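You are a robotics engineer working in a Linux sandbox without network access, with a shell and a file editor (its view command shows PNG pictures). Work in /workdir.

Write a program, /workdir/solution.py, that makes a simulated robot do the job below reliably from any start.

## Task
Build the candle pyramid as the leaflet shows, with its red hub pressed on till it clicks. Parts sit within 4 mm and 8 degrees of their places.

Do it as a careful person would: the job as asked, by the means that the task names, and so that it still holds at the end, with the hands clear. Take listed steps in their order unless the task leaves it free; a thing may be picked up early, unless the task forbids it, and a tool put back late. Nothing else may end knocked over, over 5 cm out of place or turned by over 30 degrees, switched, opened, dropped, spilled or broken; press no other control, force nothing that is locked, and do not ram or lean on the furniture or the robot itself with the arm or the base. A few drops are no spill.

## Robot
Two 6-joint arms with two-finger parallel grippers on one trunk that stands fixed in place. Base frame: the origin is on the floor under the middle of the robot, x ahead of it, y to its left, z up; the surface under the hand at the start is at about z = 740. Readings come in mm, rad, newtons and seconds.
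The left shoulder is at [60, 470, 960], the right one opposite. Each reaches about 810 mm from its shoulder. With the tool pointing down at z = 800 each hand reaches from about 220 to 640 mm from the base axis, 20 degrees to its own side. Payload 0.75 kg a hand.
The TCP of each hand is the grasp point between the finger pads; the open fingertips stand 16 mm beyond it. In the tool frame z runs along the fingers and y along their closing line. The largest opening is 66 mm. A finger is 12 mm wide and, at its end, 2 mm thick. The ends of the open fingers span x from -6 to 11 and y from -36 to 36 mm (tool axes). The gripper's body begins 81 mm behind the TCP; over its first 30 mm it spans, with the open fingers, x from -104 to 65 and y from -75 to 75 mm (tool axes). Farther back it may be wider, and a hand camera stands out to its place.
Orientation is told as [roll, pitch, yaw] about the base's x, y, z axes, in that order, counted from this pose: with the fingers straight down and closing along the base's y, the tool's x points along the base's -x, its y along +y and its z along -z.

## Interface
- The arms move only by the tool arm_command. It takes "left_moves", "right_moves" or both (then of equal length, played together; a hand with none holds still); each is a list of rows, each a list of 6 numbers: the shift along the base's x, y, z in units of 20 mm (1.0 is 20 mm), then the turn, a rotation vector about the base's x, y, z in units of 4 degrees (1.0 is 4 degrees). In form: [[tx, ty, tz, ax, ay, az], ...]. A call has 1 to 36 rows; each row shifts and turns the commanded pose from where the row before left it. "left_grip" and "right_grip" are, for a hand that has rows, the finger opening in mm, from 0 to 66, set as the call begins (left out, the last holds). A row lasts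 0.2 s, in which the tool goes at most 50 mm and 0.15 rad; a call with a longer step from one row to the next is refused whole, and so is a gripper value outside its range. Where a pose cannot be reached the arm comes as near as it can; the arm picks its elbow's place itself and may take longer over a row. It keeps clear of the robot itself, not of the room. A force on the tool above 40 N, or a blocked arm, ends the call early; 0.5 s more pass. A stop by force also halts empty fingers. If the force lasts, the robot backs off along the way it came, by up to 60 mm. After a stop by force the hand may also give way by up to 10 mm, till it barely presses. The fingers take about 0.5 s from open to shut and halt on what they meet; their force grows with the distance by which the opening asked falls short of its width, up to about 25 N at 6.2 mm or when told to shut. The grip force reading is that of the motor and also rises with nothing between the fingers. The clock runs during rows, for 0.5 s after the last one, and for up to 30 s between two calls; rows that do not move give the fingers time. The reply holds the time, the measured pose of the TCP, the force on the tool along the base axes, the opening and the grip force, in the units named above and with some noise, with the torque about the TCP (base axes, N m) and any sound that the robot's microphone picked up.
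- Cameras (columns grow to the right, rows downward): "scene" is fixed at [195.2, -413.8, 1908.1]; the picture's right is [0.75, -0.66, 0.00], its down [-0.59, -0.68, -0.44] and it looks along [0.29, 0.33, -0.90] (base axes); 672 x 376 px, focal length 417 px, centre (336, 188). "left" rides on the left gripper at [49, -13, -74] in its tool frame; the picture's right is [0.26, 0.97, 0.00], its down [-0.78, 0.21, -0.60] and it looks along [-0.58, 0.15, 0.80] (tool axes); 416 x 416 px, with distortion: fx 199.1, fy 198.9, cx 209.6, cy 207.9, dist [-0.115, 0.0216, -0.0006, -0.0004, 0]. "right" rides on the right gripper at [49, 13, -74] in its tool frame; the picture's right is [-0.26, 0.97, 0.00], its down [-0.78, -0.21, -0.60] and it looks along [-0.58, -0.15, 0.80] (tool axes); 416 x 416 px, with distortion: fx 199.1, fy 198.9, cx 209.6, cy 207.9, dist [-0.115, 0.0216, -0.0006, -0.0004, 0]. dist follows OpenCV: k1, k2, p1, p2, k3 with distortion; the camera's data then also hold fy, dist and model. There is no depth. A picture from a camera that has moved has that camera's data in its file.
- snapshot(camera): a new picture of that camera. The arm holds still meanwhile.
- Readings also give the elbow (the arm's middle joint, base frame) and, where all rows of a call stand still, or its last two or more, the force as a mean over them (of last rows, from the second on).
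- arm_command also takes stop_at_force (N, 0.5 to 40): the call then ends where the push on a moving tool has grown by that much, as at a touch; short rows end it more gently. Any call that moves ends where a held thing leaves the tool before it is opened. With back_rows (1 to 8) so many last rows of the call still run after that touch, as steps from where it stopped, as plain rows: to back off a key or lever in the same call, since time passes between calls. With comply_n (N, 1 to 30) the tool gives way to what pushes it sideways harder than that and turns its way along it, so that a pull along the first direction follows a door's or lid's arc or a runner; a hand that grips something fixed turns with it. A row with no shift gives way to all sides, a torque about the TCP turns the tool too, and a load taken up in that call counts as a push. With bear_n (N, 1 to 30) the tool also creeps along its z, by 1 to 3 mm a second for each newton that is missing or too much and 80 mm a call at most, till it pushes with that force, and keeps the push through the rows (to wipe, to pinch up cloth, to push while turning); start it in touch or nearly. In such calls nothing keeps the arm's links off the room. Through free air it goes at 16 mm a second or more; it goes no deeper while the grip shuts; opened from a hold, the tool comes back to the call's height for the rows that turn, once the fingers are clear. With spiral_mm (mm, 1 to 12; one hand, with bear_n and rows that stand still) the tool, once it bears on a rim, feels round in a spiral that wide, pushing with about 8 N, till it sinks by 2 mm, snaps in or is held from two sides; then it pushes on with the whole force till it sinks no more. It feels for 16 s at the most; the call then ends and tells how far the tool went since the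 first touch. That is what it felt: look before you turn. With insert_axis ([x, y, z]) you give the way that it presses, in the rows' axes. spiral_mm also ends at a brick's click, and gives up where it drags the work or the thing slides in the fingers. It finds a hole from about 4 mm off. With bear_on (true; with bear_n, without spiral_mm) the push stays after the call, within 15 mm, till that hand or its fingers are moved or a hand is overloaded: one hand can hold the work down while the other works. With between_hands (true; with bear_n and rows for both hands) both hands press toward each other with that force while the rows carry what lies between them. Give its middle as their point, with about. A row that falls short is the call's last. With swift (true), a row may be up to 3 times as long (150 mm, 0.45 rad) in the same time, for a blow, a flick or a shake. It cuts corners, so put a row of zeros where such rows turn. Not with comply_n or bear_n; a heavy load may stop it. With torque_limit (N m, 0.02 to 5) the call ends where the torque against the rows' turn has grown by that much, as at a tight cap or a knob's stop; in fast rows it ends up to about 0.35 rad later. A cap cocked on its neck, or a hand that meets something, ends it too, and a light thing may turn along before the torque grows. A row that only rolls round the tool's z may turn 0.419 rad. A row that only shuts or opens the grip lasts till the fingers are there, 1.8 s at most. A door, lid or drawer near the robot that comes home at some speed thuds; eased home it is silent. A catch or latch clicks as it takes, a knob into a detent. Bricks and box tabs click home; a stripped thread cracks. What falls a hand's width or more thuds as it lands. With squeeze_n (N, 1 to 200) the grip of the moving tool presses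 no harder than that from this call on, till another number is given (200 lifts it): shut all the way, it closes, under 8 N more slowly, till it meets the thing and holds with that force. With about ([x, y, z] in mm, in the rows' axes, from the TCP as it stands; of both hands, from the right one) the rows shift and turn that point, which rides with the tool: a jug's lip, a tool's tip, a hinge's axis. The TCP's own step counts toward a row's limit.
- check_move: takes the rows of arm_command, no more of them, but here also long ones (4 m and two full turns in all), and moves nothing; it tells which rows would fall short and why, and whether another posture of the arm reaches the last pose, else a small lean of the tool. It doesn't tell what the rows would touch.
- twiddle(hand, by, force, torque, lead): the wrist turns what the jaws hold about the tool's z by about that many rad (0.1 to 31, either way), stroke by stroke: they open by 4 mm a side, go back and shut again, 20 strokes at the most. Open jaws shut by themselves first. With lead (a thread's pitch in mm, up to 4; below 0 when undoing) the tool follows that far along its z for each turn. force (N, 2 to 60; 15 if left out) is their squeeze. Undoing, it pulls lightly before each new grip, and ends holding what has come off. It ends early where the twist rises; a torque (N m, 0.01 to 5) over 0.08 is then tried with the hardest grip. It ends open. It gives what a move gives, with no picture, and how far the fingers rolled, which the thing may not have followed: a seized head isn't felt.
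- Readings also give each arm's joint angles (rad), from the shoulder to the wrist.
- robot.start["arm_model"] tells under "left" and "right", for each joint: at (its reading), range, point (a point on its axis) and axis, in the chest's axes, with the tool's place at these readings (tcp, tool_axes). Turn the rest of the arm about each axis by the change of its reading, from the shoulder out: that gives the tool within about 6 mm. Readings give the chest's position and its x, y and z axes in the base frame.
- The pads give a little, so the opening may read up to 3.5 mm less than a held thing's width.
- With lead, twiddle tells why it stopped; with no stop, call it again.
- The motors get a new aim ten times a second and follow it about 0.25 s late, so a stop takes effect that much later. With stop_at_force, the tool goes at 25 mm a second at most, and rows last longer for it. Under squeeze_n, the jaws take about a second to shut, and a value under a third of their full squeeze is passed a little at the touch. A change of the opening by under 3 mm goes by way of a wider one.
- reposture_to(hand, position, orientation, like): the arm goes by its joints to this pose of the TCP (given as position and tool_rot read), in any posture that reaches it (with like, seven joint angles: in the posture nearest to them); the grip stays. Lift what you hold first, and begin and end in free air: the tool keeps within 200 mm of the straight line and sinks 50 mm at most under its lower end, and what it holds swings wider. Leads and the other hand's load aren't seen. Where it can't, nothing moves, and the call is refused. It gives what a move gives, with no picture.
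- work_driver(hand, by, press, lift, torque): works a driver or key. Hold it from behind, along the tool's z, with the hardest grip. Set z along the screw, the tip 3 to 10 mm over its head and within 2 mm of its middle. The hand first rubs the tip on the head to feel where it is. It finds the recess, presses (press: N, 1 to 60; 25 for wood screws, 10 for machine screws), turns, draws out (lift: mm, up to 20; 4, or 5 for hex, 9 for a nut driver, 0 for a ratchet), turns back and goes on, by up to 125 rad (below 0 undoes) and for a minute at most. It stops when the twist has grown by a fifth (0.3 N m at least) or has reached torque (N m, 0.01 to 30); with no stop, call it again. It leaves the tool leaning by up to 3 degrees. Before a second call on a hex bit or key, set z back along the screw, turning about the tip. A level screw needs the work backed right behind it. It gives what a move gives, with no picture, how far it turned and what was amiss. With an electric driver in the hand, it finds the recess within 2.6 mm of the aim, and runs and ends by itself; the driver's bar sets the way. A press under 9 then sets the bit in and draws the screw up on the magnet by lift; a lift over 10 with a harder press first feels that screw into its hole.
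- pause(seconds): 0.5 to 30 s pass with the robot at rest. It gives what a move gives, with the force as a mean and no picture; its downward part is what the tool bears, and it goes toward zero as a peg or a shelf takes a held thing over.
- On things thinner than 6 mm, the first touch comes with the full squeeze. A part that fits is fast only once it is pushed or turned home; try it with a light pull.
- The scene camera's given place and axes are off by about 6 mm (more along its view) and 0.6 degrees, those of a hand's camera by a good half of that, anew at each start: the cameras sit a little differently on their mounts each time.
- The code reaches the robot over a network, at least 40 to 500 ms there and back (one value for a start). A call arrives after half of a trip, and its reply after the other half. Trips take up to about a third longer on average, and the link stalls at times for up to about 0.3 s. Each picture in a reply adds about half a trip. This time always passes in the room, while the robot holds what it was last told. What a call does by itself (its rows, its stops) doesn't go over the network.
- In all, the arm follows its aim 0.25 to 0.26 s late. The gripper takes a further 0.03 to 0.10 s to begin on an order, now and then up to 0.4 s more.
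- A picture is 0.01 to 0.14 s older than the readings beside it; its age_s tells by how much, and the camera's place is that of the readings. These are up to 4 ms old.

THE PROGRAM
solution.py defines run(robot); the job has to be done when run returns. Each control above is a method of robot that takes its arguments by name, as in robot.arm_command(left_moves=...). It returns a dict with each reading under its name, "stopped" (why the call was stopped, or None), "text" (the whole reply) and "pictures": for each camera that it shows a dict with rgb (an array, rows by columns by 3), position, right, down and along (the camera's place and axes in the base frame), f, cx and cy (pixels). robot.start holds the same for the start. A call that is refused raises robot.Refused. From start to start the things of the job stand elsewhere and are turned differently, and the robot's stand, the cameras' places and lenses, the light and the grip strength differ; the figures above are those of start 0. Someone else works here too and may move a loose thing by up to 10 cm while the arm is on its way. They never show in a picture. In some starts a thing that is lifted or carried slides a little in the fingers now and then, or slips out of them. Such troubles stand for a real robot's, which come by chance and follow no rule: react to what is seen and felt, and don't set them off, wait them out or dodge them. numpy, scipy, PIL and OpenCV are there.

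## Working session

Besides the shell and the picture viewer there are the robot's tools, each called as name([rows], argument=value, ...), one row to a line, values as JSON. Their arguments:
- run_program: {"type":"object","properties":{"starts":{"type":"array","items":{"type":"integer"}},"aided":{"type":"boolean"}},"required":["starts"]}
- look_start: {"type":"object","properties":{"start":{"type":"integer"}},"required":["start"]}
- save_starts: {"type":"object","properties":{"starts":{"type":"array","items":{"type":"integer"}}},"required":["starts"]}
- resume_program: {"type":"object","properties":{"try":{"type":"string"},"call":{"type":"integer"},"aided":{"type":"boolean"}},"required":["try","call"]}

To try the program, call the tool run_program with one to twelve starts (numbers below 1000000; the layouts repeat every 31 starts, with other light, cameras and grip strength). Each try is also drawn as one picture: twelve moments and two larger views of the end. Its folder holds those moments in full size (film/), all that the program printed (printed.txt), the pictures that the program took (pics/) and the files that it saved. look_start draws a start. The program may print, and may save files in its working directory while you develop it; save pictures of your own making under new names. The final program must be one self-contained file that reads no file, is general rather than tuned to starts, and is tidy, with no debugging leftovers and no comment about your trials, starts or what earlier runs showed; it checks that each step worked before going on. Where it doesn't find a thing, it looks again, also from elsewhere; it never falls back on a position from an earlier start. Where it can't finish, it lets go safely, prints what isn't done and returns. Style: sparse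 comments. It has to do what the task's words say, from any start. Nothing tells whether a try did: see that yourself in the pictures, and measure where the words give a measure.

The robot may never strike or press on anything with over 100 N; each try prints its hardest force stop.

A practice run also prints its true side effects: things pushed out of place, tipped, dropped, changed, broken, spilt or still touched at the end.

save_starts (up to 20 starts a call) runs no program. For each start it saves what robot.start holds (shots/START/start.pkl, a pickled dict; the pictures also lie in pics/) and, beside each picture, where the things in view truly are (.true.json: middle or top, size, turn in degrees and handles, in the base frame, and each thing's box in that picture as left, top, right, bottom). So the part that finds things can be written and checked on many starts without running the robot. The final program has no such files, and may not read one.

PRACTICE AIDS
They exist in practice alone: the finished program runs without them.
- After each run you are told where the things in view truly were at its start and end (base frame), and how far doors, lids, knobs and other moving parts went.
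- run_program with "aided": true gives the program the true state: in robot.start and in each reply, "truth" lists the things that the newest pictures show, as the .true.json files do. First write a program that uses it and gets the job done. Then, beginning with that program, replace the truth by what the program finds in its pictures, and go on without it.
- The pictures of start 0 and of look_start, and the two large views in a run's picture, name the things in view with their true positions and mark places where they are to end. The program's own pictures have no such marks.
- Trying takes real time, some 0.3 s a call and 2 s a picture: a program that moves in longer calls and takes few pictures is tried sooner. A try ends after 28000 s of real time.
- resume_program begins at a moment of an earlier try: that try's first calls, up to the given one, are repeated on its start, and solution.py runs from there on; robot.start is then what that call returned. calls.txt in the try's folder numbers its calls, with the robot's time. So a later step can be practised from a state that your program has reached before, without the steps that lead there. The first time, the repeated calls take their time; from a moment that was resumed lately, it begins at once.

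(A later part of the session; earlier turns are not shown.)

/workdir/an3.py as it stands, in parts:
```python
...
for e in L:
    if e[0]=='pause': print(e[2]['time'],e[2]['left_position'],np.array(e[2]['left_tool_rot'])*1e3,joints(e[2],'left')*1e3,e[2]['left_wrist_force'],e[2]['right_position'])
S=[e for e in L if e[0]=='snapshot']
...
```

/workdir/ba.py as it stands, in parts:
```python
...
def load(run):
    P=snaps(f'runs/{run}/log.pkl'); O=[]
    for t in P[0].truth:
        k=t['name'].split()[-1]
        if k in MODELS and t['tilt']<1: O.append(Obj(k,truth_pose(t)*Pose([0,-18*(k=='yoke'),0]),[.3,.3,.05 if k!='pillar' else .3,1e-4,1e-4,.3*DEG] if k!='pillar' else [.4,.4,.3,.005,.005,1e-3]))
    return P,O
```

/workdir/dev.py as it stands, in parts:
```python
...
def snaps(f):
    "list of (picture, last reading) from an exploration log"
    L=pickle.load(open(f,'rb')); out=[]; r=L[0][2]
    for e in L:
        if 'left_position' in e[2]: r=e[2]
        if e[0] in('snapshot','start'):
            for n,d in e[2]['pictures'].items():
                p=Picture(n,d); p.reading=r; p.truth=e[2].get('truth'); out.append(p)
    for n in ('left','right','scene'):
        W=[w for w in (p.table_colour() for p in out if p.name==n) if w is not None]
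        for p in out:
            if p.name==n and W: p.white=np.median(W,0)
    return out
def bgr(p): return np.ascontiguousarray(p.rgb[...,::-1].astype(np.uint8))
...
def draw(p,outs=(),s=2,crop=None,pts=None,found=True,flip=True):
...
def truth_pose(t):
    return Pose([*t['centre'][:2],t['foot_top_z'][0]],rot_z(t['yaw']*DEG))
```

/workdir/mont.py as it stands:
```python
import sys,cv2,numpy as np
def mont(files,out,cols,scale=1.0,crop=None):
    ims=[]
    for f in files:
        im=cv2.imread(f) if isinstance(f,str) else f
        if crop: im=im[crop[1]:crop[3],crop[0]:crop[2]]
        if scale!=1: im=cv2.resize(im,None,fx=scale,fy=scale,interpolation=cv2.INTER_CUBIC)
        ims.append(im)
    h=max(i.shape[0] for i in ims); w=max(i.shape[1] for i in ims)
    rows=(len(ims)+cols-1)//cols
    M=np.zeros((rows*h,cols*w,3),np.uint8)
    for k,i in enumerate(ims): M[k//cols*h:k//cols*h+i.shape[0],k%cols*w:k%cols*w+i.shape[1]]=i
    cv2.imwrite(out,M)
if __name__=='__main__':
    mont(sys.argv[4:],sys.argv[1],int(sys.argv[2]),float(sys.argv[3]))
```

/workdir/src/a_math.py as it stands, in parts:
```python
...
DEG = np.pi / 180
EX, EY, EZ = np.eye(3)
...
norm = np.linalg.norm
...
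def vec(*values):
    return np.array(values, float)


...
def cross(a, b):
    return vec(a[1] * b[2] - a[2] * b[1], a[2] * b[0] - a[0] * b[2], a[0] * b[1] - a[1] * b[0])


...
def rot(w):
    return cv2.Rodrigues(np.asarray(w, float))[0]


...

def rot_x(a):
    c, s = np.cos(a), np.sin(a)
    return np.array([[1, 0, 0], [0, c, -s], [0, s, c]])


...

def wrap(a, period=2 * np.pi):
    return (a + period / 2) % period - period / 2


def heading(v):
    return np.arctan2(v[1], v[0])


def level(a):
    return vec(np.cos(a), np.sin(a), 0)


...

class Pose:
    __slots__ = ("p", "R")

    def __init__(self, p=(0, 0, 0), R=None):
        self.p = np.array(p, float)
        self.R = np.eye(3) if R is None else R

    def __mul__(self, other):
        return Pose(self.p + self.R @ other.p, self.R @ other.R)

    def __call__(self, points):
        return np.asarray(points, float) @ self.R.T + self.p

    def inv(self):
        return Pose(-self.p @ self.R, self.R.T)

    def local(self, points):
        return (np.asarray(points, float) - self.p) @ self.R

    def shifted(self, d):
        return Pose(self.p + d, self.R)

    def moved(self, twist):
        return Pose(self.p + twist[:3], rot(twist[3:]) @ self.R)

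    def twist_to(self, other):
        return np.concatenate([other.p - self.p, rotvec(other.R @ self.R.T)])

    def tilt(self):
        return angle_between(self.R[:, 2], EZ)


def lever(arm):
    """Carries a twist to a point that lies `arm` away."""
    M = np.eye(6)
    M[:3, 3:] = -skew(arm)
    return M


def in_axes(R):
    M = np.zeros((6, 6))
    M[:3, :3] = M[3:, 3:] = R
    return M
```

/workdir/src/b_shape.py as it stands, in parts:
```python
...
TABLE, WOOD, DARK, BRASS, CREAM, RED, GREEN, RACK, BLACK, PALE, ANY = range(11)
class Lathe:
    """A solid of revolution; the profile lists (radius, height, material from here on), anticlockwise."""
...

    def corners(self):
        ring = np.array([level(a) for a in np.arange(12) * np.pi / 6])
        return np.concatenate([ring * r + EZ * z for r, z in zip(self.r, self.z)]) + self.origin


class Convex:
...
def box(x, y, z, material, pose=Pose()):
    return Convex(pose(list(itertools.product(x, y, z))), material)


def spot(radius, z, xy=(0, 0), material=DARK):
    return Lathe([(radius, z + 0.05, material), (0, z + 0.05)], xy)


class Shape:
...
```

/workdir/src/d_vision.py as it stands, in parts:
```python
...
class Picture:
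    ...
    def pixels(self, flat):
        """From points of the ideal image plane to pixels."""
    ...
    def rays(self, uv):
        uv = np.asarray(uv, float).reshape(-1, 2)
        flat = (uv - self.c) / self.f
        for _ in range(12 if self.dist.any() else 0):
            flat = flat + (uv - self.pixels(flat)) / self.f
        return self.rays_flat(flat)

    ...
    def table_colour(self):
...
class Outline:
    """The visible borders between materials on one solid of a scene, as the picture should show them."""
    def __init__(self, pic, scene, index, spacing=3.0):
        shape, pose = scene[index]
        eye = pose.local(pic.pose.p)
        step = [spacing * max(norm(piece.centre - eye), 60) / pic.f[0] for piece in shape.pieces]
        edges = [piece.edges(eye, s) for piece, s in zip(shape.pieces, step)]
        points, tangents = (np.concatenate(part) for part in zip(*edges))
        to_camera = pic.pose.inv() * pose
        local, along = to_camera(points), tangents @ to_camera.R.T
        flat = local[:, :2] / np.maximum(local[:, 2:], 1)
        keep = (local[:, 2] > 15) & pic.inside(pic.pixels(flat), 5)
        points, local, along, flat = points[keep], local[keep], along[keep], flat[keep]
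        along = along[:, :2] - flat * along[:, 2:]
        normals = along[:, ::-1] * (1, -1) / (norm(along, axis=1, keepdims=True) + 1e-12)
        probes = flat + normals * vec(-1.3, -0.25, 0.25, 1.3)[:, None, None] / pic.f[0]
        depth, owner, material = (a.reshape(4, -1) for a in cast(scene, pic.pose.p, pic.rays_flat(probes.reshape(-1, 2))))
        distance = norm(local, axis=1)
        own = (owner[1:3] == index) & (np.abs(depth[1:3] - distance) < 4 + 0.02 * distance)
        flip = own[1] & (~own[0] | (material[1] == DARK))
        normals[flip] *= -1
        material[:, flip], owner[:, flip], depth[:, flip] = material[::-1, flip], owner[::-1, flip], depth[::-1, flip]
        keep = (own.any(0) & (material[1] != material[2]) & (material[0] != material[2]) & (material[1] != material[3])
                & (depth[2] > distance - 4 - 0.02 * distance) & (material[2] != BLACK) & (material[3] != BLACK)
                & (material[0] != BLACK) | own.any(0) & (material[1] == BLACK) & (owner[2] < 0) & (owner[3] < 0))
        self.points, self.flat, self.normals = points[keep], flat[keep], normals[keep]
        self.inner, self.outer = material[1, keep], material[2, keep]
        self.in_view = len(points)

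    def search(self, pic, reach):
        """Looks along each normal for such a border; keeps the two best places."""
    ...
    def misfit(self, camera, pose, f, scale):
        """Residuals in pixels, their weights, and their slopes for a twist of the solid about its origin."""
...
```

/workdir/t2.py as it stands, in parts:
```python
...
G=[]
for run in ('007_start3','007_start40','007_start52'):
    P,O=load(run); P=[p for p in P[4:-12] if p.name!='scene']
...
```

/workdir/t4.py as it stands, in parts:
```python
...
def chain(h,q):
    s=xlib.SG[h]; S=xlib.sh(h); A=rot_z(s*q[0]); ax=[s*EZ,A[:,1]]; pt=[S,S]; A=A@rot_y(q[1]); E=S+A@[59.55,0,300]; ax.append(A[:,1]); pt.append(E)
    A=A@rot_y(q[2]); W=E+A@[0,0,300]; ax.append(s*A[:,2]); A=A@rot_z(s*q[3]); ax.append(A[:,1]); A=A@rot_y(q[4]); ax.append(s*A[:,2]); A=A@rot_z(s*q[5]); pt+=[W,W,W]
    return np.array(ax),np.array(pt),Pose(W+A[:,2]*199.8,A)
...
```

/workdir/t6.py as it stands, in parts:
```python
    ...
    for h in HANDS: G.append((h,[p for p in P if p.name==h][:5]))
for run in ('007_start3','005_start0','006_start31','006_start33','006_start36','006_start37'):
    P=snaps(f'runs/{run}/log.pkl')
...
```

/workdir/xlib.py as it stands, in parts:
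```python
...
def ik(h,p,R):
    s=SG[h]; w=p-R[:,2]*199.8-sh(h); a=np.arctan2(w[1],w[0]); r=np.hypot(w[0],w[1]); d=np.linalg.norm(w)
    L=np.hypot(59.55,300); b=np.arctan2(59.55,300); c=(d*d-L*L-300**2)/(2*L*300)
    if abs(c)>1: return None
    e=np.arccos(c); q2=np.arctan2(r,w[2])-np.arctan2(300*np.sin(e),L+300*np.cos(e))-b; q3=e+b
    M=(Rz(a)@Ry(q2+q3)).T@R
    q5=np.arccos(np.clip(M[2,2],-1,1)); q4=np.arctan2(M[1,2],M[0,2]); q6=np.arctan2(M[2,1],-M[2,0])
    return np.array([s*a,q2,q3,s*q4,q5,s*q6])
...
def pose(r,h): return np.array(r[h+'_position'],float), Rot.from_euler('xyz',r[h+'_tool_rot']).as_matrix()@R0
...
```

View /workdir/v/a.png

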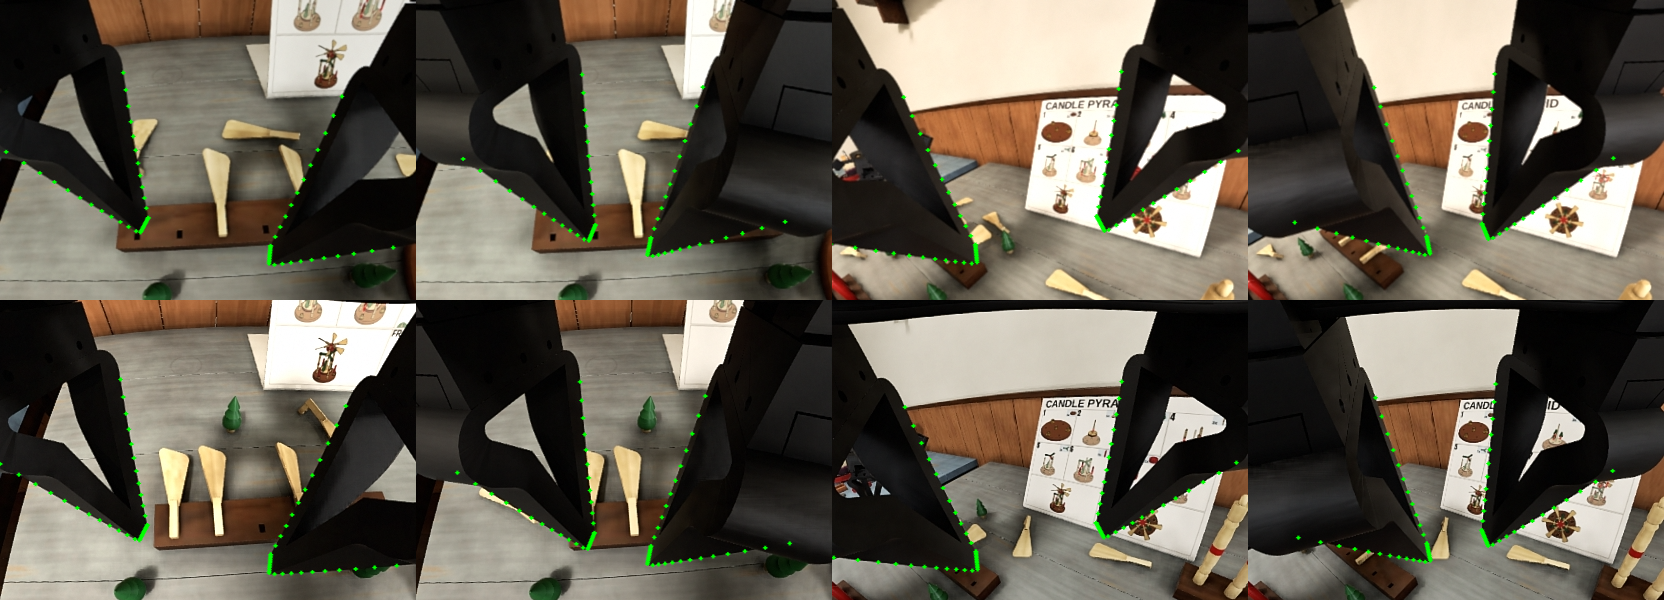

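```bash
cd /workdir; cat > an5.py <<'E'
from dev import *
import xlib
exec(open('t4.py').read().split('def chain')[1].split('def gtorque')[0].join(['def chain','']))
for run in ('008_start40','008_start52'):
    L=pickle.load(open(f'runs/{run}/log.pkl','rb')); X=[];Y=[];Q=[]
    for e in L[-170:]:
        r=e[2]
        if 'left_position' not in r: continue
        qc=xlib.ik('left',*e[3]['left']); q=xlib.ik('left',*xlib.pose(r,'left'))
        if q[4]<.3: continue
        ax,pt,T=chain('left',q); J=np.array([np.r_[cross(a,T.p-c)/1e3,a] for a,c in zip(ax,pt)])
        X.append(qc-q); Y.append(J@np.r_[r['left_wrist_force'],r['left_wrist_torque']]); Q.append(q)
    X=np.array(X);Y=np.array(Y);Q=np.array(Q)
    for sel in (slice(3,50),slice(60,105)):
        print(Q[sel].mean(0))
        for j in range(6):
            x,y=X[sel,j],Y[sel,j]; k,c=np.polyfit(x,y,1); print('  j',j+1,'Kp %.0f zero %.1f res %.2f'%(k,-c/k*1e3,np.std(y-k*x-c)),np.percentile(x,[5,50,95])*1e3,np.percentile(y,[5,95]))
E
python an5.py
```

```text
[ 0.84  0.28  1.5   0.05  0.76 -0.06]
  j 1 Kp -77 zero 6.2 res 0.27 [ 0.96  8.54 12.69] [-0.75  0.51]
  j 2 Kp 0 zero -3620.9 res 0.96 [-21.67  -6.47   5.15] [-1.3   1.99]
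  j 3 Kp -252 zero -10.7 res 1.13 [-24.78  -9.8    1.82] [-3.11  3.46]
  j 4 Kp 26 zero -21.5 res 0.09 [-26.3  -23.03 -19.34] [-0.21  0.13]
  j 5 Kp 113 zero 1.0 res 1.48 [-4.72  0.62  5.67] [-2.07  2.05]
  j 6 Kp -4 zero 19.9 res 0.03 [15.82 23.49 28.54] [-0.06  0.04]
[ 0.83  0.44  1.71 -0.01  0.66  0.05]
  j 1 Kp -52 zero 6.7 res 0.25 [-1.21  1.22 11.17] [-0.49  0.64]
  j 2 Kp -42 zero 9.0 res 0.98 [-15.29  -4.35  10.31] [-0.98  2.5 ]
  j 3 Kp -226 zero -17.0 res 0.69 [-30.49 -17.95  -5.92] [-2.57  2.95]
  j 4 Kp 21 zero -23.6 res 0.07 [-25.95 -21.17 -17.38] [-0.14  0.17]
  j 5 Kp 101 zero 4.1 res 1.11 [-1.07  2.46  8.56] [-1.68  1.7 ]
  j 6 Kp -4 zero 21.4 res 0.02 [13.49 18.4  27.44] [-0.05  0.05]
[ 0.79  0.28  1.53  0.05  0.83 -0.06]
  j 1 Kp -65 zero 6.8 res 0.22 [ 3.29  8.5  13.57] [-0.54  0.46]
  j 2 Kp -30 zero 9.1 res 0.97 [-23.15  -8.5    9.96] [-1.11  2.24]
  j 3 Kp -216 zero -8.1 res 1.23 [-20.49 -12.27   2.07] [-2.82  3.  ]
  j 4 Kp -2 zero -48.0 res 0.11 [-32.72 -29.63 -15.58] [-0.21  0.12]
  j 5 Kp 20 zero -2.0 res 1.28 [-9.98 -3.96  3.69] [-1.92  1.8 ]
  j 6 Kp -4 zero 24.2 res 0.04 [ 7.13 27.39 32.74] [-0.08  0.06]
[0.82 0.42 1.7  0.01 0.67 0.01]
  j 1 Kp -74 zero 9.4 res 0.23 [ 3.73 10.33 13.21] [-0.46  0.65]
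  j 2 Kp -48 zero 8.1 res 0.74 [-14.22   1.91  11.64] [-1.59  1.39]
  j 3 Kp -201 zero -14.0 res 1.22 [-27.46 -15.98  -4.53] [-2.18  2.82]
  j 4 Kp 27 zero -30.5 res 0.07 [-34.88 -31.11 -27.14] [-0.16  0.14]
  j 5 Kp 26 zero -6.6 res 1.04 [-4.18  2.69  7.5 ] [-1.39  1.55]
  j 6 Kp -5 zero 31.4 res 0.03 [24.14 37.85 44.09] [-0.08  0.05]
```

```bash
cd /workdir; python - <<'E'
s=open('src/a_math.py').read()
a=s.index('def rot_x'); b=s.index('def wrap')
s=s[:a]+'''def spin(axis, a):
    """Rotation matrices about a coordinate axis, for one angle or many."""
    j, k = (axis + 1) % 3, (axis + 2) % 3
    R = np.zeros(np.shape(a) + (3, 3))
    R[..., axis, axis] = 1
    R[..., j, j] = R[..., k, k] = np.cos(a)
    R[..., k, j] = np.sin(a)
    R[..., j, k] = -R[..., k, j]
    return R


def rot_x(a):
    return spin(0, a)


def rot_y(a):
    return spin(1, a)


def rot_z(a):
    return spin(2, a)


'''+s[b:]
a=s.index('class Pose'); b=s.index('    def local(')
s=s[:a]+'''class Pose:
    """One rigid pose, or an array of them."""
    __slots__ = ("p", "R")

    def __init__(self, p=(0, 0, 0), R=None):
        self.p = np.array(p, float)
        self.R = np.eye(3) if R is None else R
        if self.p.ndim > 1 or self.R.ndim > 2:
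            count = np.broadcast_shapes(self.p.shape[:-1], self.R.shape[:-2])
            self.p, self.R = np.broadcast_to(self.p, count + (3,)), np.broadcast_to(self.R, count + (3, 3))

    def __mul__(self, other):
        return Pose(self.p + (self.R @ other.p[..., None])[..., 0], self.R @ other.R)

    def __getitem__(self, index):
        return Pose(self.p[index], self.R[index])

    def __call__(self, points):
        return np.asarray(points, float) @ self.R.swapaxes(-1, -2) + (self.p[..., None, :] if self.p.ndim > 1 else self.p)

    def inv(self):
        return Pose(-(self.p[..., None, :] @ self.R)[..., 0, :], self.R.swapaxes(-1, -2))

'''+s[b:]
open('src/a_math.py','w').write(s)

s=open('src/b_shape.py').read()
s=s.replace('''    def corners(self):
        ring =''','''    def distance(self, points):
        d = points - self.origin
        r, z = np.hypot(d[:, :1], d[:, 1:2]) - self.r[:-1], d[:, 2:] - self.z[:-1]
        s = np.clip((r * self.dr + z * self.dz) / (self.dr ** 2 + self.dz ** 2), 0, 1)
        gap = np.hypot(r - s * self.dr, z - s * self.dz).min(1)
        inside = (((z > 0) != (z > self.dz)) & (r < self.slope * z)).sum(1) % 2 == 1
        return np.where(inside, -gap, gap)

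    def corners(self):
        ring =''')
s=s.replace('''    def corners(self):
        return self.points
''','''    def distance(self, points):
        return (points @ self.normals.T + self.offsets).max(1)

    def corners(self):
        return self.points
''')
open('src/b_shape.py','w').write(s)
E
cat > src/c_parts.py <<'E'


# ---------------------------------------------------------------- the parts (mm, z up as they stand)

PIXEL_ORIGIN = -0.5


def ring(radius, first, count=3):
    return [radius * level(first * DEG + 2 * np.pi * k / count)[:2] for k in range(count)]


PILLAR_HOLES, CUPS = ring(72, 90), ring(80, 30)
BASE = Shape(
    Lathe([(0, 0, WOOD), (98, 0), (100, 2), (100, 17), (97, 19.7), (0, 19.7)]),
    Lathe([(8.8, 19.7, BRASS), (8.8, 40), (5.4, 40, DARK), (0, 40)]),
    *[spot(4.1, 19.7, xy) for xy in PILLAR_HOLES],
    *[Lathe([(14, 19.7, BRASS), (16, 22), (9.5, 22), (9.5, 36), (7.4, 36, DARK), (0, 36)], xy) for xy in CUPS])
PILLAR = Shape(Lathe([(0, 0, CREAM), (2, 0), (3.8, 3), (3.8, 12), (8, 12), (8, 26), (6.5, 29), (7.5, 36), (7.5, 81, RED), (7.5, 92, CREAM),
                      (7.5, 138), (6.5, 145), (8, 148), (8, 162), (3.8, 162), (3.8, 171), (2, 174), (0, 174)]))
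YOKE = Shape(
    Lathe([(0, 0, GREEN), (15, 0), (15, 10), (6.7, 10, DARK), (0, 10)]),
    *[Lathe([(0, 0, GREEN), (10, 0), (10, 10), (5.5, 10, DARK), (0, 10)], xy) for xy in PILLAR_HOLES],
    *[box((12, 65), (-6.1, 6.1), (0.5, 9.5), GREEN, Pose(R=rot_z(heading(xy)))) for xy in PILLAR_HOLES])


def fingers(width):
    blade = vec((-1.5, 0, 16), (8.05, 0, 16), (-1.5, 2.55, 16), (8.05, 2.55, 16),
                (-21.9, 5.7, -40), (19.5, 5.7, -40), (-21.9, 26.7, -40), (19.5, 26.7, -40))
    return Shape(*[Convex((blade + EY * width / 2) * (1, side, 1), BLACK) for side in (-1, 1)])


def hand_body(width):
    root = vec((-22.5, 5, -39), (21, 5, -39), (-22.5, 27, -39), (21, 28, -39),
               (-30, 6, -56), (31, 6, -52), (-30, 30, -56), (31, 32, -52),
               (-30, 6, -82), (31, 6, -82), (-30, 30, -82), (31, 32, -82))
    return Shape(*[Convex((root + EY * width / 2) * (1, side, 1), BLACK) for side in (-1, 1)],
                 box((-24, 24), (-76, 76), (-112, -79), BLACK), box((-30, 30), (-30, 30), (-230, -112), BLACK),
                 box((-106, -24), (-24, 24), (-150, -85), BLACK))
E
cat >> src/d_vision.py <<'E'

    def slide(self, pic, reach):
        """Coarse search: the shift in the picture at which the outline best encloses its colours."""
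        reach = int(reach)
        pad, side = reach + 8, 2 * reach + 1
        score = np.zeros((side, side), np.float32)
        plain = np.flatnonzero(self.inner != DARK)
        plain = plain[::1 + len(plain) // 120]
        for material in set(self.inner[plain]):
            chance = np.pad(cv2.GaussianBlur(pic.chance(material), (0, 0), 1.2), pad, mode="edge")
            some = plain[self.inner[plain] == material]
            for way in (-1, 1):
                for u, v in pic.pixels(self.flat[some] + way * 2.2 * self.normals[some] / pic.f[0]).round().astype(int) + 8:
                    score -= way * chance[v:v + side, u:u + side]
        steps = np.arange(-reach, reach + 1)
        score = score / max(len(plain), 1) - 0.12 * (steps ** 2 + steps[:, None] ** 2) / reach ** 2
        shift = steps[list(np.unravel_index(score.argmax(), score.shape)[::-1])]
        uv = pic.pixels(self.flat)
        moved = pic.rays(uv + shift) @ pic.pose.R
        self.offsets = np.tile(((moved[:, :2] / moved[:, 2:] - self.flat) * self.normals).sum(1) * pic.f[0], (2, 1))
        self.strength = np.ones_like(self.offsets)


class Fit:
    """One solid of a scene fitted to a picture; `spread` is the covariance of its pose relative to the camera."""

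    def __init__(self, pic, scene, index, spread):
        scene = list(scene)
        shape, start = scene[index]
        self.pose, self.count, self.support = start, 0, 0.0
        outline = Outline(pic, scene, index)
        if len(outline.points) < 8:
            return
        slopes = outline.misfit(pic.pose, start, pic.f[0], 1)[2]
        self.doubt = doubt = np.sqrt(((slopes @ spread) * slopes).sum(1).mean())
        stages = [None, 7, 4, 2] if doubt > 2.5 else [6, 3, 2] if doubt > 1.2 else [3, 2]
        prior, drawn = np.linalg.inv(spread), start
        for reach in stages:
            if norm(self.pose(shape.corners[::5]) - drawn(shape.corners[::5]), axis=1).max() > 0.8:
                scene[index], drawn = (shape, self.pose), self.pose
                outline = Outline(pic, scene, index)
                if len(outline.points) < 8:
                    return
            if reach:
                outline.search(pic, reach)
            else:
                outline.slide(pic, min(4.5 * doubt, 70))
            for k in range(4 if reach else 2):
                r, w, slopes = outline.misfit(pic.pose, self.pose, pic.f[0], max(0.8, reach / (1.2 + k)) if reach else 200)
                w = w * (4 / max(1, reach - 2) if reach else 0.05)
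                # Blur and lighting widen or narrow a whole outline a little; that offset is left free.
                common, total = slopes.T @ w, w.sum() + 30
                self.weight = slopes.T * w @ slopes - np.outer(common, common) / total
                self.pull = common * (w @ r) / total - slopes.T @ (w * r)
                step = np.linalg.solve(self.weight + prior, self.pull - prior @ start.twist_to(self.pose))
                self.pose, self.pull = self.pose.moved(step), self.pull - self.weight @ step
        self.outline, self.count = outline, len(r)
        self.support = np.mean((w > 0) & (np.abs(r) < 1))
E
sed -i 's/        self.in_view = len(points)/        self.offsets, self.strength = np.zeros((2, 2, len(self.points)))/; /self.offsets, self.strength = np.zeros((2, n)), np.zeros((2, n))/d' src/d_vision.py
cat > src/e_filter.py <<'E'


# ---------------------------------------------------------------- what is known

def variances(mm, degrees):
    return np.diag(np.concatenate([np.broadcast_to(mm, 3), np.broadcast_to(degrees, 3) * DEG]) ** 2)


class Filter:
    """The joint covariance of all nodes."""

    def __init__(self):
        self.nodes, self.cov = [], np.zeros((0, 0))

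    def add(self, node, cov):
        n = len(self.cov)
        self.cov = np.pad(self.cov, (0, len(cov)))
        self.cov[n:, n:] = cov
        self.nodes.append(node)
        return slice(n, len(self.cov))

    def relative(self, camera, node):
        return node.slopes() - lever(node.pose.p - camera.pose.p) @ camera.slopes()

    def spread(self, camera, node):
        slopes = self.relative(camera, node)
        return slopes @ self.cov @ slopes.T

    def update(self, camera, node, fit):
        seen_from, done = camera.pose, np.zeros(len(self.cov))
        ray = fit.pose(node.shape.centre) - seen_from.p
        floor = variances(0.1 + 0.0005 * norm(ray), 0.1)
        floor[:3, :3] += np.outer(ray, ray) * 0.003 ** 2
        to_origin = lever(fit.pose.p - seen_from.p - ray)
        soften = np.linalg.inv(np.eye(6) + fit.weight @ to_origin @ floor @ to_origin.T)
        weight, pull = soften @ fit.weight, soften @ fit.pull
        for _ in range(3):
            back = seen_from * camera.pose.inv()
            slopes = in_axes(back.R) @ self.relative(camera, node)
            gap = (back * node.pose).twist_to(fit.pose) + slopes @ done
            gain = self.cov @ slopes.T @ np.linalg.inv(np.eye(6) + weight @ slopes @ self.cov @ slopes.T)
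            change = gain @ (weight @ gap + pull) - done
            done += change
            for other in self.nodes:
                other.correct(change[other.index])
            if np.abs(slopes[3:] @ change).max() < 0.003:
                break
        self.cov -= gain @ weight @ slopes @ self.cov
        self.cov = (self.cov + self.cov.T) / 2


class Node:
    """Something whose pose relative to its parent is estimated."""

    def __init__(self, known, local, cov, parent=None):
        self.known, self.local, self.parent = known, local, parent
        self.index = known.add(self, cov)

    @property
    def pose(self):
        return self.parent.pose * self.local if self.parent else self.local

    def own_slopes(self):
        return np.eye(6)

    def slopes(self):
        if self.parent:
            R = self.parent.pose.R
            slopes = lever(R @ self.local.p) @ self.parent.slopes()
        else:
            R, slopes = np.eye(3), np.zeros((6, len(self.known.cov)))
        slopes[:, self.index] += in_axes(R) @ self.own_slopes()
        return slopes

    def correct(self, change):
        self.local = self.local.moved(change)

    def loosen(self, cov):
        self.known.cov[self.index, self.index] += cov

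    def put(self, parent, local, cov):
        self.parent, self.local = parent, local
        self.known.cov[self.index], self.known.cov[:, self.index] = 0, 0
        self.loosen(cov)


# ---------------------------------------------------------------- the arms

JOINT_LOW = vec(-3.0, -1.75, 0.45, -2.95, 0.25, -2.95)
JOINT_HIGH = vec(3.0, 1.17, 3.0, 2.95, 2.12, 2.95)
UPPER_ARM, FOREARM, HAND = vec(59.55, 0, 300), 300.0, 199.8
DOWN = np.diag([-1.0, 1, -1])
MOUNTS = {"left": Pose((48.85, -13.1, -73.3), rot(vec(-31.13, -23.98, 72.5) * DEG)),
          "right": Pose((48.2, 12.6, -74.1), rot(vec(-25.68, -33.38, 100.85) * DEG))}


class Arm(Node):
    """The tool's true pose: the read joint angles plus offsets, on a stand of its own, plus a small drift."""
    DRIFT = variances(0.8, 0.15)

    def __init__(self, known, name, reading):
        self.name, self.sign = name, -1 if name == "left" else 1
        self.shoulder = vec(60, -470 * self.sign, 960)
        self.offsets, self.drift = np.zeros(6), np.zeros(6)
        self.q = self.inverse(self.pose_in(reading))
        cov = np.diag(np.concatenate([(vec(1, 1.2, 1.2, 2.5, 2.5, 2.5) * DEG) ** 2, np.diag(self.DRIFT)]))
        super().__init__(known, None, cov, Node(known, Pose(self.shoulder), variances(5, 0.35)))
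        self.camera = Node(known, MOUNTS[name], variances(3, 0.35), self)
        self.told_mounts = []
        self.held = None
        # The command leads each joint by its sag, and by its friction in the direction of travel.
        self.sag, self.friction = vec(0, -0.004, -0.015, 0, 0, 0), vec(0.005, 0.012, 0.01, 0.003, 0.003, 0.003)
        self.lead_cov = np.tile(np.diag([0.008, 0.002]) ** 2, (6, 1, 1))
        self.aim = self.q + self.sag
        self.command = Pose(self.read_pose(self.aim).p, DOWN)
        self.read(reading)

    def links(self, q):
        """Joint frames, elbow, wrist and tool, from the shoulder."""
        q = np.moveaxis(q, -1, 0)
        frames = [rot_z(self.sign * q[0])]
        for axis, angle in ((1, q[1]), (1, q[2]), (2, self.sign * q[3]), (1, q[4]), (2, self.sign * q[5])):
            frames.append(frames[-1] @ spin(axis, angle))
        elbow = frames[1] @ UPPER_ARM
        wrist = elbow + frames[2][..., 2] * FOREARM
        return frames, elbow, wrist, Pose(wrist + frames[5][..., 2] * HAND, frames[5])

    def read_pose(self, q):
        return self.links(q)[3].shifted(self.shoulder)

    def inverse(self, pose):
        x, y, z = np.moveaxis(pose.p - pose.R[..., 2] * HAND - self.shoulder, -1, 0)
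        r, upper, kink = np.hypot(x, y), norm(UPPER_ARM), np.arctan2(UPPER_ARM[0], UPPER_ARM[2])
        bend = np.arccos(np.clip((r * r + z * z - upper ** 2 - FOREARM ** 2) / (2 * upper * FOREARM), -1, 1))
        swing = np.arctan2(y, x)
        lean = np.arctan2(r, z) - np.arctan2(FOREARM * np.sin(bend), upper + FOREARM * np.cos(bend)) - kink
        M = (rot_z(swing) @ rot_y(lean + bend + kink)).swapaxes(-1, -2) @ pose.R
        return np.stack([self.sign * swing, lean, bend + kink, self.sign * np.arctan2(M[..., 1, 2], M[..., 0, 2]),
                         np.arccos(np.clip(M[..., 2, 2], -1, 1)), self.sign * np.arctan2(M[..., 2, 1], -M[..., 2, 0])], -1)

    def solve(self, pose):
        """The joint readings at which the tool truly has this pose."""
        return self.inverse((self.parent.pose.inv() * pose).moved(-self.drift).shifted(self.shoulder)) - self.offsets

    def pose_at(self, q):
        return self.parent.pose * self.links(q + self.offsets)[3].moved(self.drift)

    def pose_in(self, reading):
        roll, pitch, yaw = reading[self.name + "_tool_rot"]
        return Pose(reading[self.name + "_position"], rot_z(yaw) @ rot_y(pitch) @ rot_x(roll) @ DOWN)

    def set_joints(self, q):
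        keep = np.exp(-norm(q - self.q) / 1.0)
        rows, cov = slice(self.index.start + 6, self.index.stop), self.known.cov
        cov[rows] *= keep
        cov[:, rows] *= keep
        cov[rows, rows] += (1.003 - keep ** 2) * self.DRIFT
        self.q, self.drift = q, self.drift * keep
        self.correct(np.zeros(12))

    def read(self, reading):
        self.width = reading[self.name + "_width"]
        self.force = np.array(reading[self.name + "_wrist_force"])
        self.set_joints(self.inverse(self.pose_in(reading)))

    def read_camera(self, told):
        """A picture's camera data tell the tool's pose more finely than the readings do."""
        self.told_mounts.append(MOUNTS[self.name].twist_to(self.read_pose(self.q).inv() * told))
        self.set_joints(self.inverse(told * MOUNTS[self.name].moved(np.median(self.told_mounts, 0)).inv()))

    def correct(self, change):
        self.offsets, self.drift = self.offsets + change[:6], self.drift + change[6:]
        self.local = self.links(self.q + self.offsets)[3].moved(self.drift)

    def own_slopes(self):
        frames, elbow, wrist, tool = self.links(self.q + self.offsets)
        axes = np.array([R[:, k] * (self.sign if k == 2 else 1) for R, k in zip(frames, (2, 1, 1, 2, 1, 2))])
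        pivots = np.array([0 * elbow, 0 * elbow, elbow, wrist, wrist, wrist])
        return np.hstack([np.hstack([np.cross(axes, tool.p - pivots), axes]).T, np.eye(6)])

    @property
    def shape(self):
        return fingers(self.width)

    def rows(self, path):
        """Command rows that take the joints along a path of readings."""
        rows, at = [], self.q
        for q in path:
            way = np.sign(q - at) * (np.abs(q - at) > 0.0008)
            at = np.where(way != 0, q, at)
            self.aim = np.where(way != 0, q + self.sag + way * self.friction, self.aim)
            self.way = np.where(way != 0, way, self.way)
            twist = self.command.twist_to(self.read_pose(self.aim))
            count = int(max(norm(twist[:3]) / 48, norm(twist[3:]) / 0.145)) + 1
            rows += [twist / count / np.repeat([20, 4 * DEG], 3)] * count
            self.command = self.command.moved(twist)
        return rows

    def learn_lead(self, before):
        """After a free move: corrects sag and friction by where each joint came to rest."""
        travel = norm((self.q - before)[1:5])
        lead = self.inverse(self.command) - self.q
        for j in range(6):
            cov = self.lead_cov[j]
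            cov += np.diag([0.0008 ** 2 + (0.012 * travel) ** 2, 0.0002 ** 2 + (0.002 * travel) ** 2])
            beyond = lead[j] - self.sag[j]
            moved = (self.q[j] - before[j]) * self.way[j] > 0.002
            if moved or abs(beyond) > self.friction[j]:
                slope = vec(1, self.way[j] if moved else np.sign(beyond))
                gain = cov @ slope / (slope @ cov @ slope + 0.001 ** 2)
                change = gain * (beyond - slope[1] * self.friction[j])
                self.sag[j], self.friction[j] = self.sag[j] + change[0], np.clip(self.friction[j] + change[1], 0.001, 0.02)
                cov -= np.outer(gain, slope @ cov)
E
grep -n "def moved" -A3 src/a_math.py
```

```text
126:    def moved(self, twist):
127-        return Pose(self.p + twist[:3], rot(twist[3:]) @ self.R)
128-
129-    def twist_to(self, other):
```

```bash
cd /workdir; cat > src/g_world.py <<'E'


# ---------------------------------------------------------------- seeing

class Body(Node):
    def __init__(self, known, kind, shape, local, cov, parent=None):
        super().__init__(known, local, cov, parent)
        self.kind, self.shape = kind, shape
        self.seen = self.missed = 0


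class Eyes:
    """Keeps the filter in step with the robot's readings and pictures."""

    def __init__(self, robot):
        self.robot, self.known, self.bodies = robot, Filter(), []
        self.arms = {name: Arm(self.known, name, robot.start) for name in HANDS}
        told = Picture("scene", robot.start["pictures"]["scene"]).told
        turn = in_axes(told.R)
        self.cameras = {name: arm.camera for name, arm in self.arms.items()}
        self.cameras["scene"] = Node(self.known, told, turn @ variances((6, 6, 12), 0.6) @ turn.T)
        self.whites = {name: [] for name in self.cameras}

    def scene(self):
        arms = self.arms.values()
        return ([(body.shape, body.pose) for body in self.bodies] + [(arm.shape, arm.pose) for arm in arms]
                + [(hand_body(arm.width), arm.pose) for arm in arms])

    def develop(self, name, data):
        pic = Picture(name, data)
        if name in self.arms:
            self.arms[name].read_camera(pic.told)
        pic.pose = self.cameras[name].pose
        white = pic.table_colour()
        if white is not None:
            self.whites[name].append(white)
        if self.whites[name]:
            pic.white = np.median(self.whites[name], 0)
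        pic.fits = {}
        return pic

    def measure(self, pic, node, slack=variances(0.7, 0.7)):
        """Fits a body or a hand's fingers to the picture and, if the outline is borne out, learns from it."""
        camera = self.cameras[pic.name]
        index = (self.bodies + list(self.arms.values())).index(node)
        spread = self.known.spread(camera, node)
        fit = pic.fits[node] = Fit(pic, self.scene(), index, spread + slack)
        fit.good = fit.support > 0.55
        if fit.good:
            gap = node.pose.twist_to(fit.pose)
            fit.surprise = gap @ np.linalg.solve(np.eye(6) + fit.weight @ (spread + variances(0.3, 0.2)), fit.weight @ gap)
            if fit.surprise > 25 and isinstance(node, Body):
                node.loosen(variances(3, 3))
            self.known.update(camera, node, fit)
            pic.pose = camera.pose
        return fit

    def study(self, pic, bodies=None, reach=520):
        if pic.name in self.arms and len(self.arms[pic.name].told_mounts) < 6:
            self.measure(pic, self.arms[pic.name], variances(0.2, 0.05))
        ranked = []
        for body in self.bodies if bodies is None else bodies:
            local = pic.pose.local(body.pose(body.shape.centre))
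            if local[2] + body.shape.radius > 0.5 * norm(local) and (norm(local) < reach or pic.name == "scene"):
                ranked.append((body.kind != "base", -body.shape.radius / norm(local), len(ranked), body))
        for *_, body in sorted(ranked):
            self.measure(pic, body)
E
cat >> dev.py <<'E'
class FakeRobot:
    def __init__(s,start): s.start=start
def from_truth(E,truth,kinds=None,sig=.4):
    SH=dict(base=BASE,pillar=PILLAR,yoke=YOKE)
    for t in truth:
        k=t['name'].split()[-1].rstrip('0123456789')
        if k in SH and t['tilt']<1:
            E.bodies.append(Body(E.known,k,SH[k],truth_pose(t)*Pose([0,-18*(k=='yoke'),0]),variances((sig,sig,.2),(.05,.05,sig)if k!='pillar' else .5)))
def replay(run,setup=from_truth,verbose=False):
    L=pickle.load(open(f'/workdir/runs/{run}/log.pkl','rb')); E=Eyes(FakeRobot(L[0][2])); E.truth=L[0][2].get('truth'); setup(E,E.truth); P=[]
    for e in L:
        if 'left_position' in e[2]:
            for a in E.arms.values(): a.read(e[2])
        if e[0] in('snapshot','start'):
            for n,d in e[2]['pictures'].items():
                t=time.time(); p=E.develop(n,d); before=p.pose; E.study(p); p.scene=E.scene(); P.append(p); p.arms={k:(a.pose,a.width,a.q) for k,a in E.arms.items()}
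                p.sig=np.sqrt(np.diag(E.cameras[n].slopes()@E.known.cov@E.cameras[n].slopes().T))
                if verbose: print(len(P)-1,n,'%.2fs'%(time.time()-t),before.twist_to(p.pose)/U6,' '.join('%s:%d/%.2f/%.0f'%(getattr(b,'kind','fing')[:4],f.count,f.support,getattr(f,'surprise',-1)) for b,f in p.fits.items() if f.count))
    return E,P
U6=np.array([1,1,1,DEG,DEG,DEG])
def show(p,s=2,**k): return draw(p,[f.outline for f in p.fits.values() if f.count],s,**k)
def sheet(ims,name='a',cols=4):
    h=max(i.shape[0] for i in ims); w=max(i.shape[1] for i in ims)
    ims=[np.pad(i,((0,h-i.shape[0]),(0,w-i.shape[1]),(0,0))) for i in ims]; ims+=[0*ims[0]]*(-len(ims)%cols)
    cv2.imwrite(f'/workdir/v/{name}.png',np.vstack([np.hstack(ims[i:i+cols]) for i in range(0,len(ims),cols)]))
E
cat > t7.py <<'E'
from dev import *
E,P=replay(sys.argv[1],verbose=True)
for a in E.arms.values(): print(a.offsets/DEG,MOUNTS[a.name].twist_to(a.camera.local)/U6,a.parent.local.p-a.shoulder)
sheet([show(p,1) for p in P[1:13] if p.name!='scene'])
E
python t7.py 007_start52 | cut -c1-190
```

```text
0 scene 0.35s [ 1.69 -1.9  17.48  0.56 -0.17  0.61] base:184/0.97/9 yoke:121/0.48/-1 pill:61/0.70/1 pill:65/0.92/13 pill:61/0.95/3
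1 right 0.45s [-1.91  1.89  2.85  0.72 -0.35 -0.94] fing:161/0.98/2 base:273/0.86/2 yoke:119/0.83/15 pill:99/0.71/9 pill:94/0.87/6 pill:61/0.80/2
2 left 0.23s [ 0.26 10.01 11.08 -1.79  1.96 -0.17] fing:192/0.97/3 base:229/0.86/4
3 scene 0.26s [-0.69  1.   -3.73 -0.08 -0.03  0.08] base:220/0.96/4 yoke:126/0.98/5 pill:58/0.91/13 pill:61/0.93/1 pill:64/0.89/4
4 left 0.16s [ 1.04  1.52 -3.76  0.29  0.14  0.08] fing:160/0.99/0 base:248/0.73/7
5 left 0.13s [ 1.3  -0.26 -1.27 -0.18  0.19 -0.13] fing:135/1.00/0 base:199/0.79/5
6 left 0.14s [ 0.25 -0.24 -0.28  0.08 -0.02 -0.02] fing:162/0.78/0 base:272/0.67/1
7 left 0.22s [ 0.66 -0.62  0.04  0.19  0.18 -0.04] fing:171/0.82/0 base:308/0.59/2 yoke:128/0.73/5
8 left 0.25s [ 0.39 -0.79  0.4   0.16  0.12 -0.16] base:309/0.57/5 yoke:131/0.71/2 pill:47/0.79/10 pill:80/0.82/1
9 left 0.22s [-0.    0.03 -0.14  0.04  0.02  0.03] base:317/0.60/2 yoke:130/0.73/2 pill:53/0.81/3
10 left 0.20s [-0.13  0.48 -0.44 -0.02 -0.02  0.05] base:259/0.53/-1 yoke:102/0.75/3
11 left 0.12s [0. 0. 0. 0. 0. 0.] base:266/0.52/-1
12 left 0.21s [-0.08  0.01 -0.28  0.11  0.06 -0.  ] base:269/0.54/-1 pill:30/0.67/1 yoke:31/0.68/0 pill:43/0.77/0
13 left 0.16s [ 1.34 -0.14  0.77  0.08 -0.16  0.03] base:271/0.57/8 pill:28/0.50/-1
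14 left 0.25s [ 0.07 -0.6   2.32  0.22 -0.45  0.26] base:318/0.56/19 yoke:42/0.40/-1 pill:17/0.18/-1
15 left 0.20s [ 1.12 -0.55 -0.78 -0.11  0.08  0.04] base:243/0.68/6 yoke:12/0.33/-1
16 left 0.14s [ 1.02 -0.22 -0.8   0.04  0.16  0.11] base:266/0.67/7
17 left 0.22s [ 0.05 -1.14 -0.21  0.    0.08 -0.23] base:288/0.66/2 pill:43/0.79/7 yoke:35/0.77/0 pill:36/0.75/0
18 left 0.27s [ 0.58 -0.48 -0.04  0.05 -0.01 -0.03] base:281/0.70/4 pill:42/0.76/4 yoke:109/0.68/2 pill:33/0.67/0 pill:30/0.67/0
19 left 0.09s [0. 0. 0. 0. 0. 0.] base:249/0.39/-1
20 left 0.09s [0. 0. 0. 0. 0. 0.] base:272/0.54/-1
21 left 0.10s [-1.55  0.92 -1.09 -0.06  0.03 -0.03] base:284/0.73/7
22 left 0.10s [-0.46  0.2  -0.09 -0.05 -0.01 -0.09] base:284/0.78/2
23 left 0.09s [-0.91 -0.02 -0.18 -0.04 -0.01 -0.01] base:282/0.80/3
24 left 0.10s [-0.79 -0.21  0.1   0.04  0.05 -0.03] base:274/0.80/3
25 left 0.09s [-0.53  0.16  0.07  0.04 -0.04 -0.1 ] base:267/0.81/2
26 left 0.10s [-0.95 -0.12 -0.16 -0.01  0.08 -0.05] base:312/0.75/3
27 left 0.10s [ 0.46 -0.19  0.6   0.09  0.08 -0.13] base:306/0.66/4
28 left 0.10s [-0.33  0.21 -0.43 -0.04  0.01 -0.03] base:287/0.66/2
29 left 0.13s [-0.46 -0.67  0.17  0.    0.07 -0.13] base:274/0.62/3
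30 left 0.13s [-1.13 -0.47 -0.77 -0.1  -0.06  0.08] base:271/0.73/6
31 left 0.15s [-0.44 -0.55 -0.62  0.02  0.01  0.09] base:305/0.78/3 yoke:129/0.71/17
32 left 0.25s [ 0.32 -0.92  0.11  0.08  0.11  0.09] base:309/0.77/2 yoke:25/0.64/0 pill:90/0.84/5 pill:89/0.90/0
33 left 0.20s [-0.16 -0.63 -0.04 -0.03  0.03  0.04] base:302/0.74/2 yoke:81/0.79/3 pill:90/0.88/0
34 left 0.19s [-0.27 -0.54 -0.01 -0.05  0.14 -0.05] base:324/0.77/3 yoke:59/0.75/4 pill:48/0.79/0
35 left 0.10s [ 0.07  0.49 -0.33  0.19  0.09 -0.05] base:257/0.70/4
36 left 0.16s [-0.16  0.19 -0.51 -0.01  0.02 -0.06] base:253/0.74/3 yoke:130/0.76/7
37 left 0.15s [-0.38  0.07  0.06 -0.04 -0.02  0.05] base:275/0.78/3 yoke:129/0.78/6
38 left 0.21s [ 0.13 -0.88 -0.64 -0.1   0.01 -0.01] base:273/0.79/5 yoke:135/0.91/6 pill:90/0.84/2
39 left 0.26s [ 0.86 -0.79 -0.43 -0.05  0.    0.03] base:238/0.78/6 yoke:133/0.88/6 pill:60/0.82/2 pill:57/0.84/0 pill:51/0.61/1
40 left 0.14s [-0.31  0.55 -0.38 -0.08 -0.03 -0.01] base:270/0.79/4 yoke:133/0.83/7
41 left 0.09s [-0.84  0.34  0.33 -0.19 -0.1  -0.01] base:255/0.88/9
42 left 0.17s [-0.32 -1.37 -0.45 -0.07 -0.12 -0.06] base:267/0.84/8 yoke:58/0.84/3
43 left 0.11s [ 0.17 -0.58 -0.06 -0.26  0.07 -0.09] base:284/0.89/5 yoke:107/0.93/6
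44 right 0.25s [-0.03 -1.31 -0.63  0.06  0.08 -0.03] fing:147/0.88/0 base:231/0.83/6 yoke:145/0.82/1 pill:70/0.83/1 pill:19/0.79/1
45 right 0.23s [ 0.51 -0.6  -0.06  0.08  0.03  0.02] fing:181/0.83/0 base:254/0.86/4 yoke:155/0.79/2 pill:29/0.86/1 pill:20/0.95/3 pill:49/0.82/5
46 right 0.22s [-0.68  0.48  0.01 -0.03 -0.03  0.01] fing:175/0.93/0 base:258/0.94/3 yoke:143/0.76/2 pill:51/0.76/1 pill:29/0.69/0 pill:15/0.53/-1
47 right 0.17s [-0.51 -0.4  -0.14  0.   -0.01 -0.02] fing:159/0.90/0 base:255/0.94/3 yoke:150/0.81/1 pill:55/0.82/1
48 right 0.14s [-0.72  0.73  0.26 -0.06  0.01 -0.02] base:264/0.91/2 yoke:119/0.87/1
49 right 0.10s [-0.79  0.77 -0.26 -0.02 -0.07 -0.  ] base:239/0.92/2 yoke:134/0.84/2
50 right 0.08s [-0.04  0.7  -0.04  0.03  0.06 -0.02] base:269/0.93/2
51 right 0.07s [-0.06  1.08 -0.01 -0.04 -0.03 -0.02] base:254/0.94/2
52 right 0.12s [ 0.7   0.63  0.11 -0.03  0.21 -0.12] base:300/0.88/3 yoke:102/0.82/5
53 right 0.16s [ 0.11  0.48 -0.41 -0.09 -0.15 -0.07] base:284/0.95/5 yoke:103/0.90/1
54 right 0.15s [ 0.32 -0.86 -0.1   0.09 -0.07  0.06] base:320/0.94/2 yoke:117/0.74/4
55 right 0.15s [ 0.12  0.9  -0.15 -0.14 -0.06 -0.01] base:297/0.87/3 yoke:36/0.72/2
56 right 0.20s [-0.28  0.19 -0.03 -0.06  0.04 -0.02] base:250/0.91/6 yoke:141/0.80/1 pill:47/0.79/3 pill:27/0.74/0 pill:14/0.50/-1
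57 right 0.14s [ 0.84  0.68  0.18 -0.12 -0.02  0.07] base:265/0.95/3 yoke:107/0.71/2
58 right 0.18s [-0.03  1.25 -0.11  0.   -0.13 -0.14] base:265/0.95/6 yoke:121/0.88/2
59 right 0.08s [-0.61  0.76 -0.2  -0.05  0.02  0.04] base:269/0.91/3
60 right 0.06s [-0.82  0.25 -0.17  0.08  0.11 -0.04] base:225/0.90/3
61 right 0.15s [ 1.06 -0.23  0.16  0.02  0.13  0.07] base:307/0.93/1 yoke:31/0.84/0 pill:90/0.87/4 pill:90/0.89/1
62 right 0.10s [-0.81  0.45  0.39 -0.02  0.08 -0.03] base:288/0.84/8 yoke:30/0.70/1
63 right 0.07s [ 0.06  0.08 -0.11  0.05 -0.06  0.09] base:195/0.88/2
64 right 0.10s [-0.3   0.54 -0.15 -0.06 -0.08 -0.16] base:269/0.93/3 yoke:129/0.91/4
65 right 0.09s [ 0.13 -0.2   0.27  0.03  0.12  0.05] base:284/0.88/2 yoke:63/0.83/1
66 right 0.08s [-0.42  0.08  0.11 -0.03  0.   -0.01] base:249/0.90/2
67 right 0.11s [ 0.1   0.03  0.15  0.07  0.09 -0.02] base:292/0.86/1 yoke:128/0.77/1
68 right 0.08s [-0.03  0.66  0.03 -0.09  0.02 -0.01] base:242/0.91/3 yoke:131/0.83/1
69 right 0.08s [ 0.16  0.4  -0.36 -0.05  0.   -0.06] base:276/0.87/1 yoke:129/0.78/3
70 right 0.19s [ 0.88 -0.21 -0.43  0.09  0.04  0.08] base:272/0.88/2 yoke:136/0.82/3 pill:32/0.69/1 pill:85/0.86/2
71 right 0.16s [-0.11  0.25 -0.35 -0.1  -0.02 -0.02] base:288/0.90/4 yoke:136/0.84/2
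72 right 0.14s [ 0.11  0.64 -0.27 -0.04  0.02  0.08] base:259/0.93/7 yoke:128/0.92/2
73 right 0.25s [ 0.1  -0.27 -0.19  0.07 -0.01  0.03] base:262/0.89/2 yoke:133/0.86/3 pill:22/0.64/0 pill:74/0.88/1 pill:90/0.91/3
74 right 0.10s [-0.3   0.64  0.12 -0.    0.06 -0.04] base:317/0.84/2 yoke:34/0.68/1
75 right 0.03s [0. 0. 0. 0. 0. 0.] 
76 right 0.04s [0. 0. 0. 0. 0. 0.] 
77 right 0.03s [0. 0. 0. 0. 0. 0.] 
78 right 0.04s [0. 0. 0. 0. 0. 0.] 
79 right 0.03s [0. 0. 0. 0. 0. 0.] 
80 right 0.03s [0. 0. 0. 0. 0. 0.] 
81 right 0.03s [0. 0. 0. 0. 0. 0.] 
82 right 0.03s [0. 0. 0. 0. 0. 0.] 
83 right 0.04s [0. 0. 0. 0. 0. 0.] 
84 right 0.05s [0. 0. 0. 0. 0. 0.] 
85 right 0.04s [0. 0. 0. 0. 0. 0.] 
86 right 0.03s [0. 0. 0. 0. 0. 0.] 
[-0.69 -0.12  0.11  2.91  0.38 -0.91] [-4.11  0.68 -1.61  0.06 -0.16 -0.15] [2.28 7.34 3.07]
[-0.32  0.15 -0.21  0.51 -0.67  0.17] [-1.35  1.41 -2.12  0.37 -0.12  0.44] [-6.19  1.33  2.48]
```

```bash
cd /workdir; cat > t8.py <<'E'
from dev import *
ims=[]
for run in ('007_start52','007_start40','007_start3','005_start0'):
    E,P=replay(run)
    for p in P: p.rgb=p.rgb.astype(np.uint8); p.__dict__.pop('codes',None); p.fits={}; p.scene=None
    pickle.dump((E.truth,[dict(p.__dict__,pose=(p.pose.p,p.pose.R),told=None,arms={k:(a[0].p,a[0].R,a[1],a[2]) for k,a in p.arms.items()}) for p in P]),open(f'cal_{run}.pkl','wb'))
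    p=[p for p in P if p.name=='scene'][-1]; ims.append((255*(bgr(p)/255.)**.6).astype(np.uint8))
sheet(ims,cols=2)
E
python t8.py; cat >> dev.py <<'E'
def cal(run):
    T,D=pickle.load(open(f'/workdir/cal_{run}.pkl','rb')); P=[]
    for d in D:
        p=Picture.__new__(Picture); p.__dict__.update(d); p.pose=p.told=Pose(*d['pose']); p.rgb=p.rgb.astype(np.float32); P.append(p)
    return {t['name'].split()[-1]:t for t in T},P
def gam(im,g=.6): return (255*(im/255.)**g).astype(np.uint8)
E
```

```text
(no output)
```

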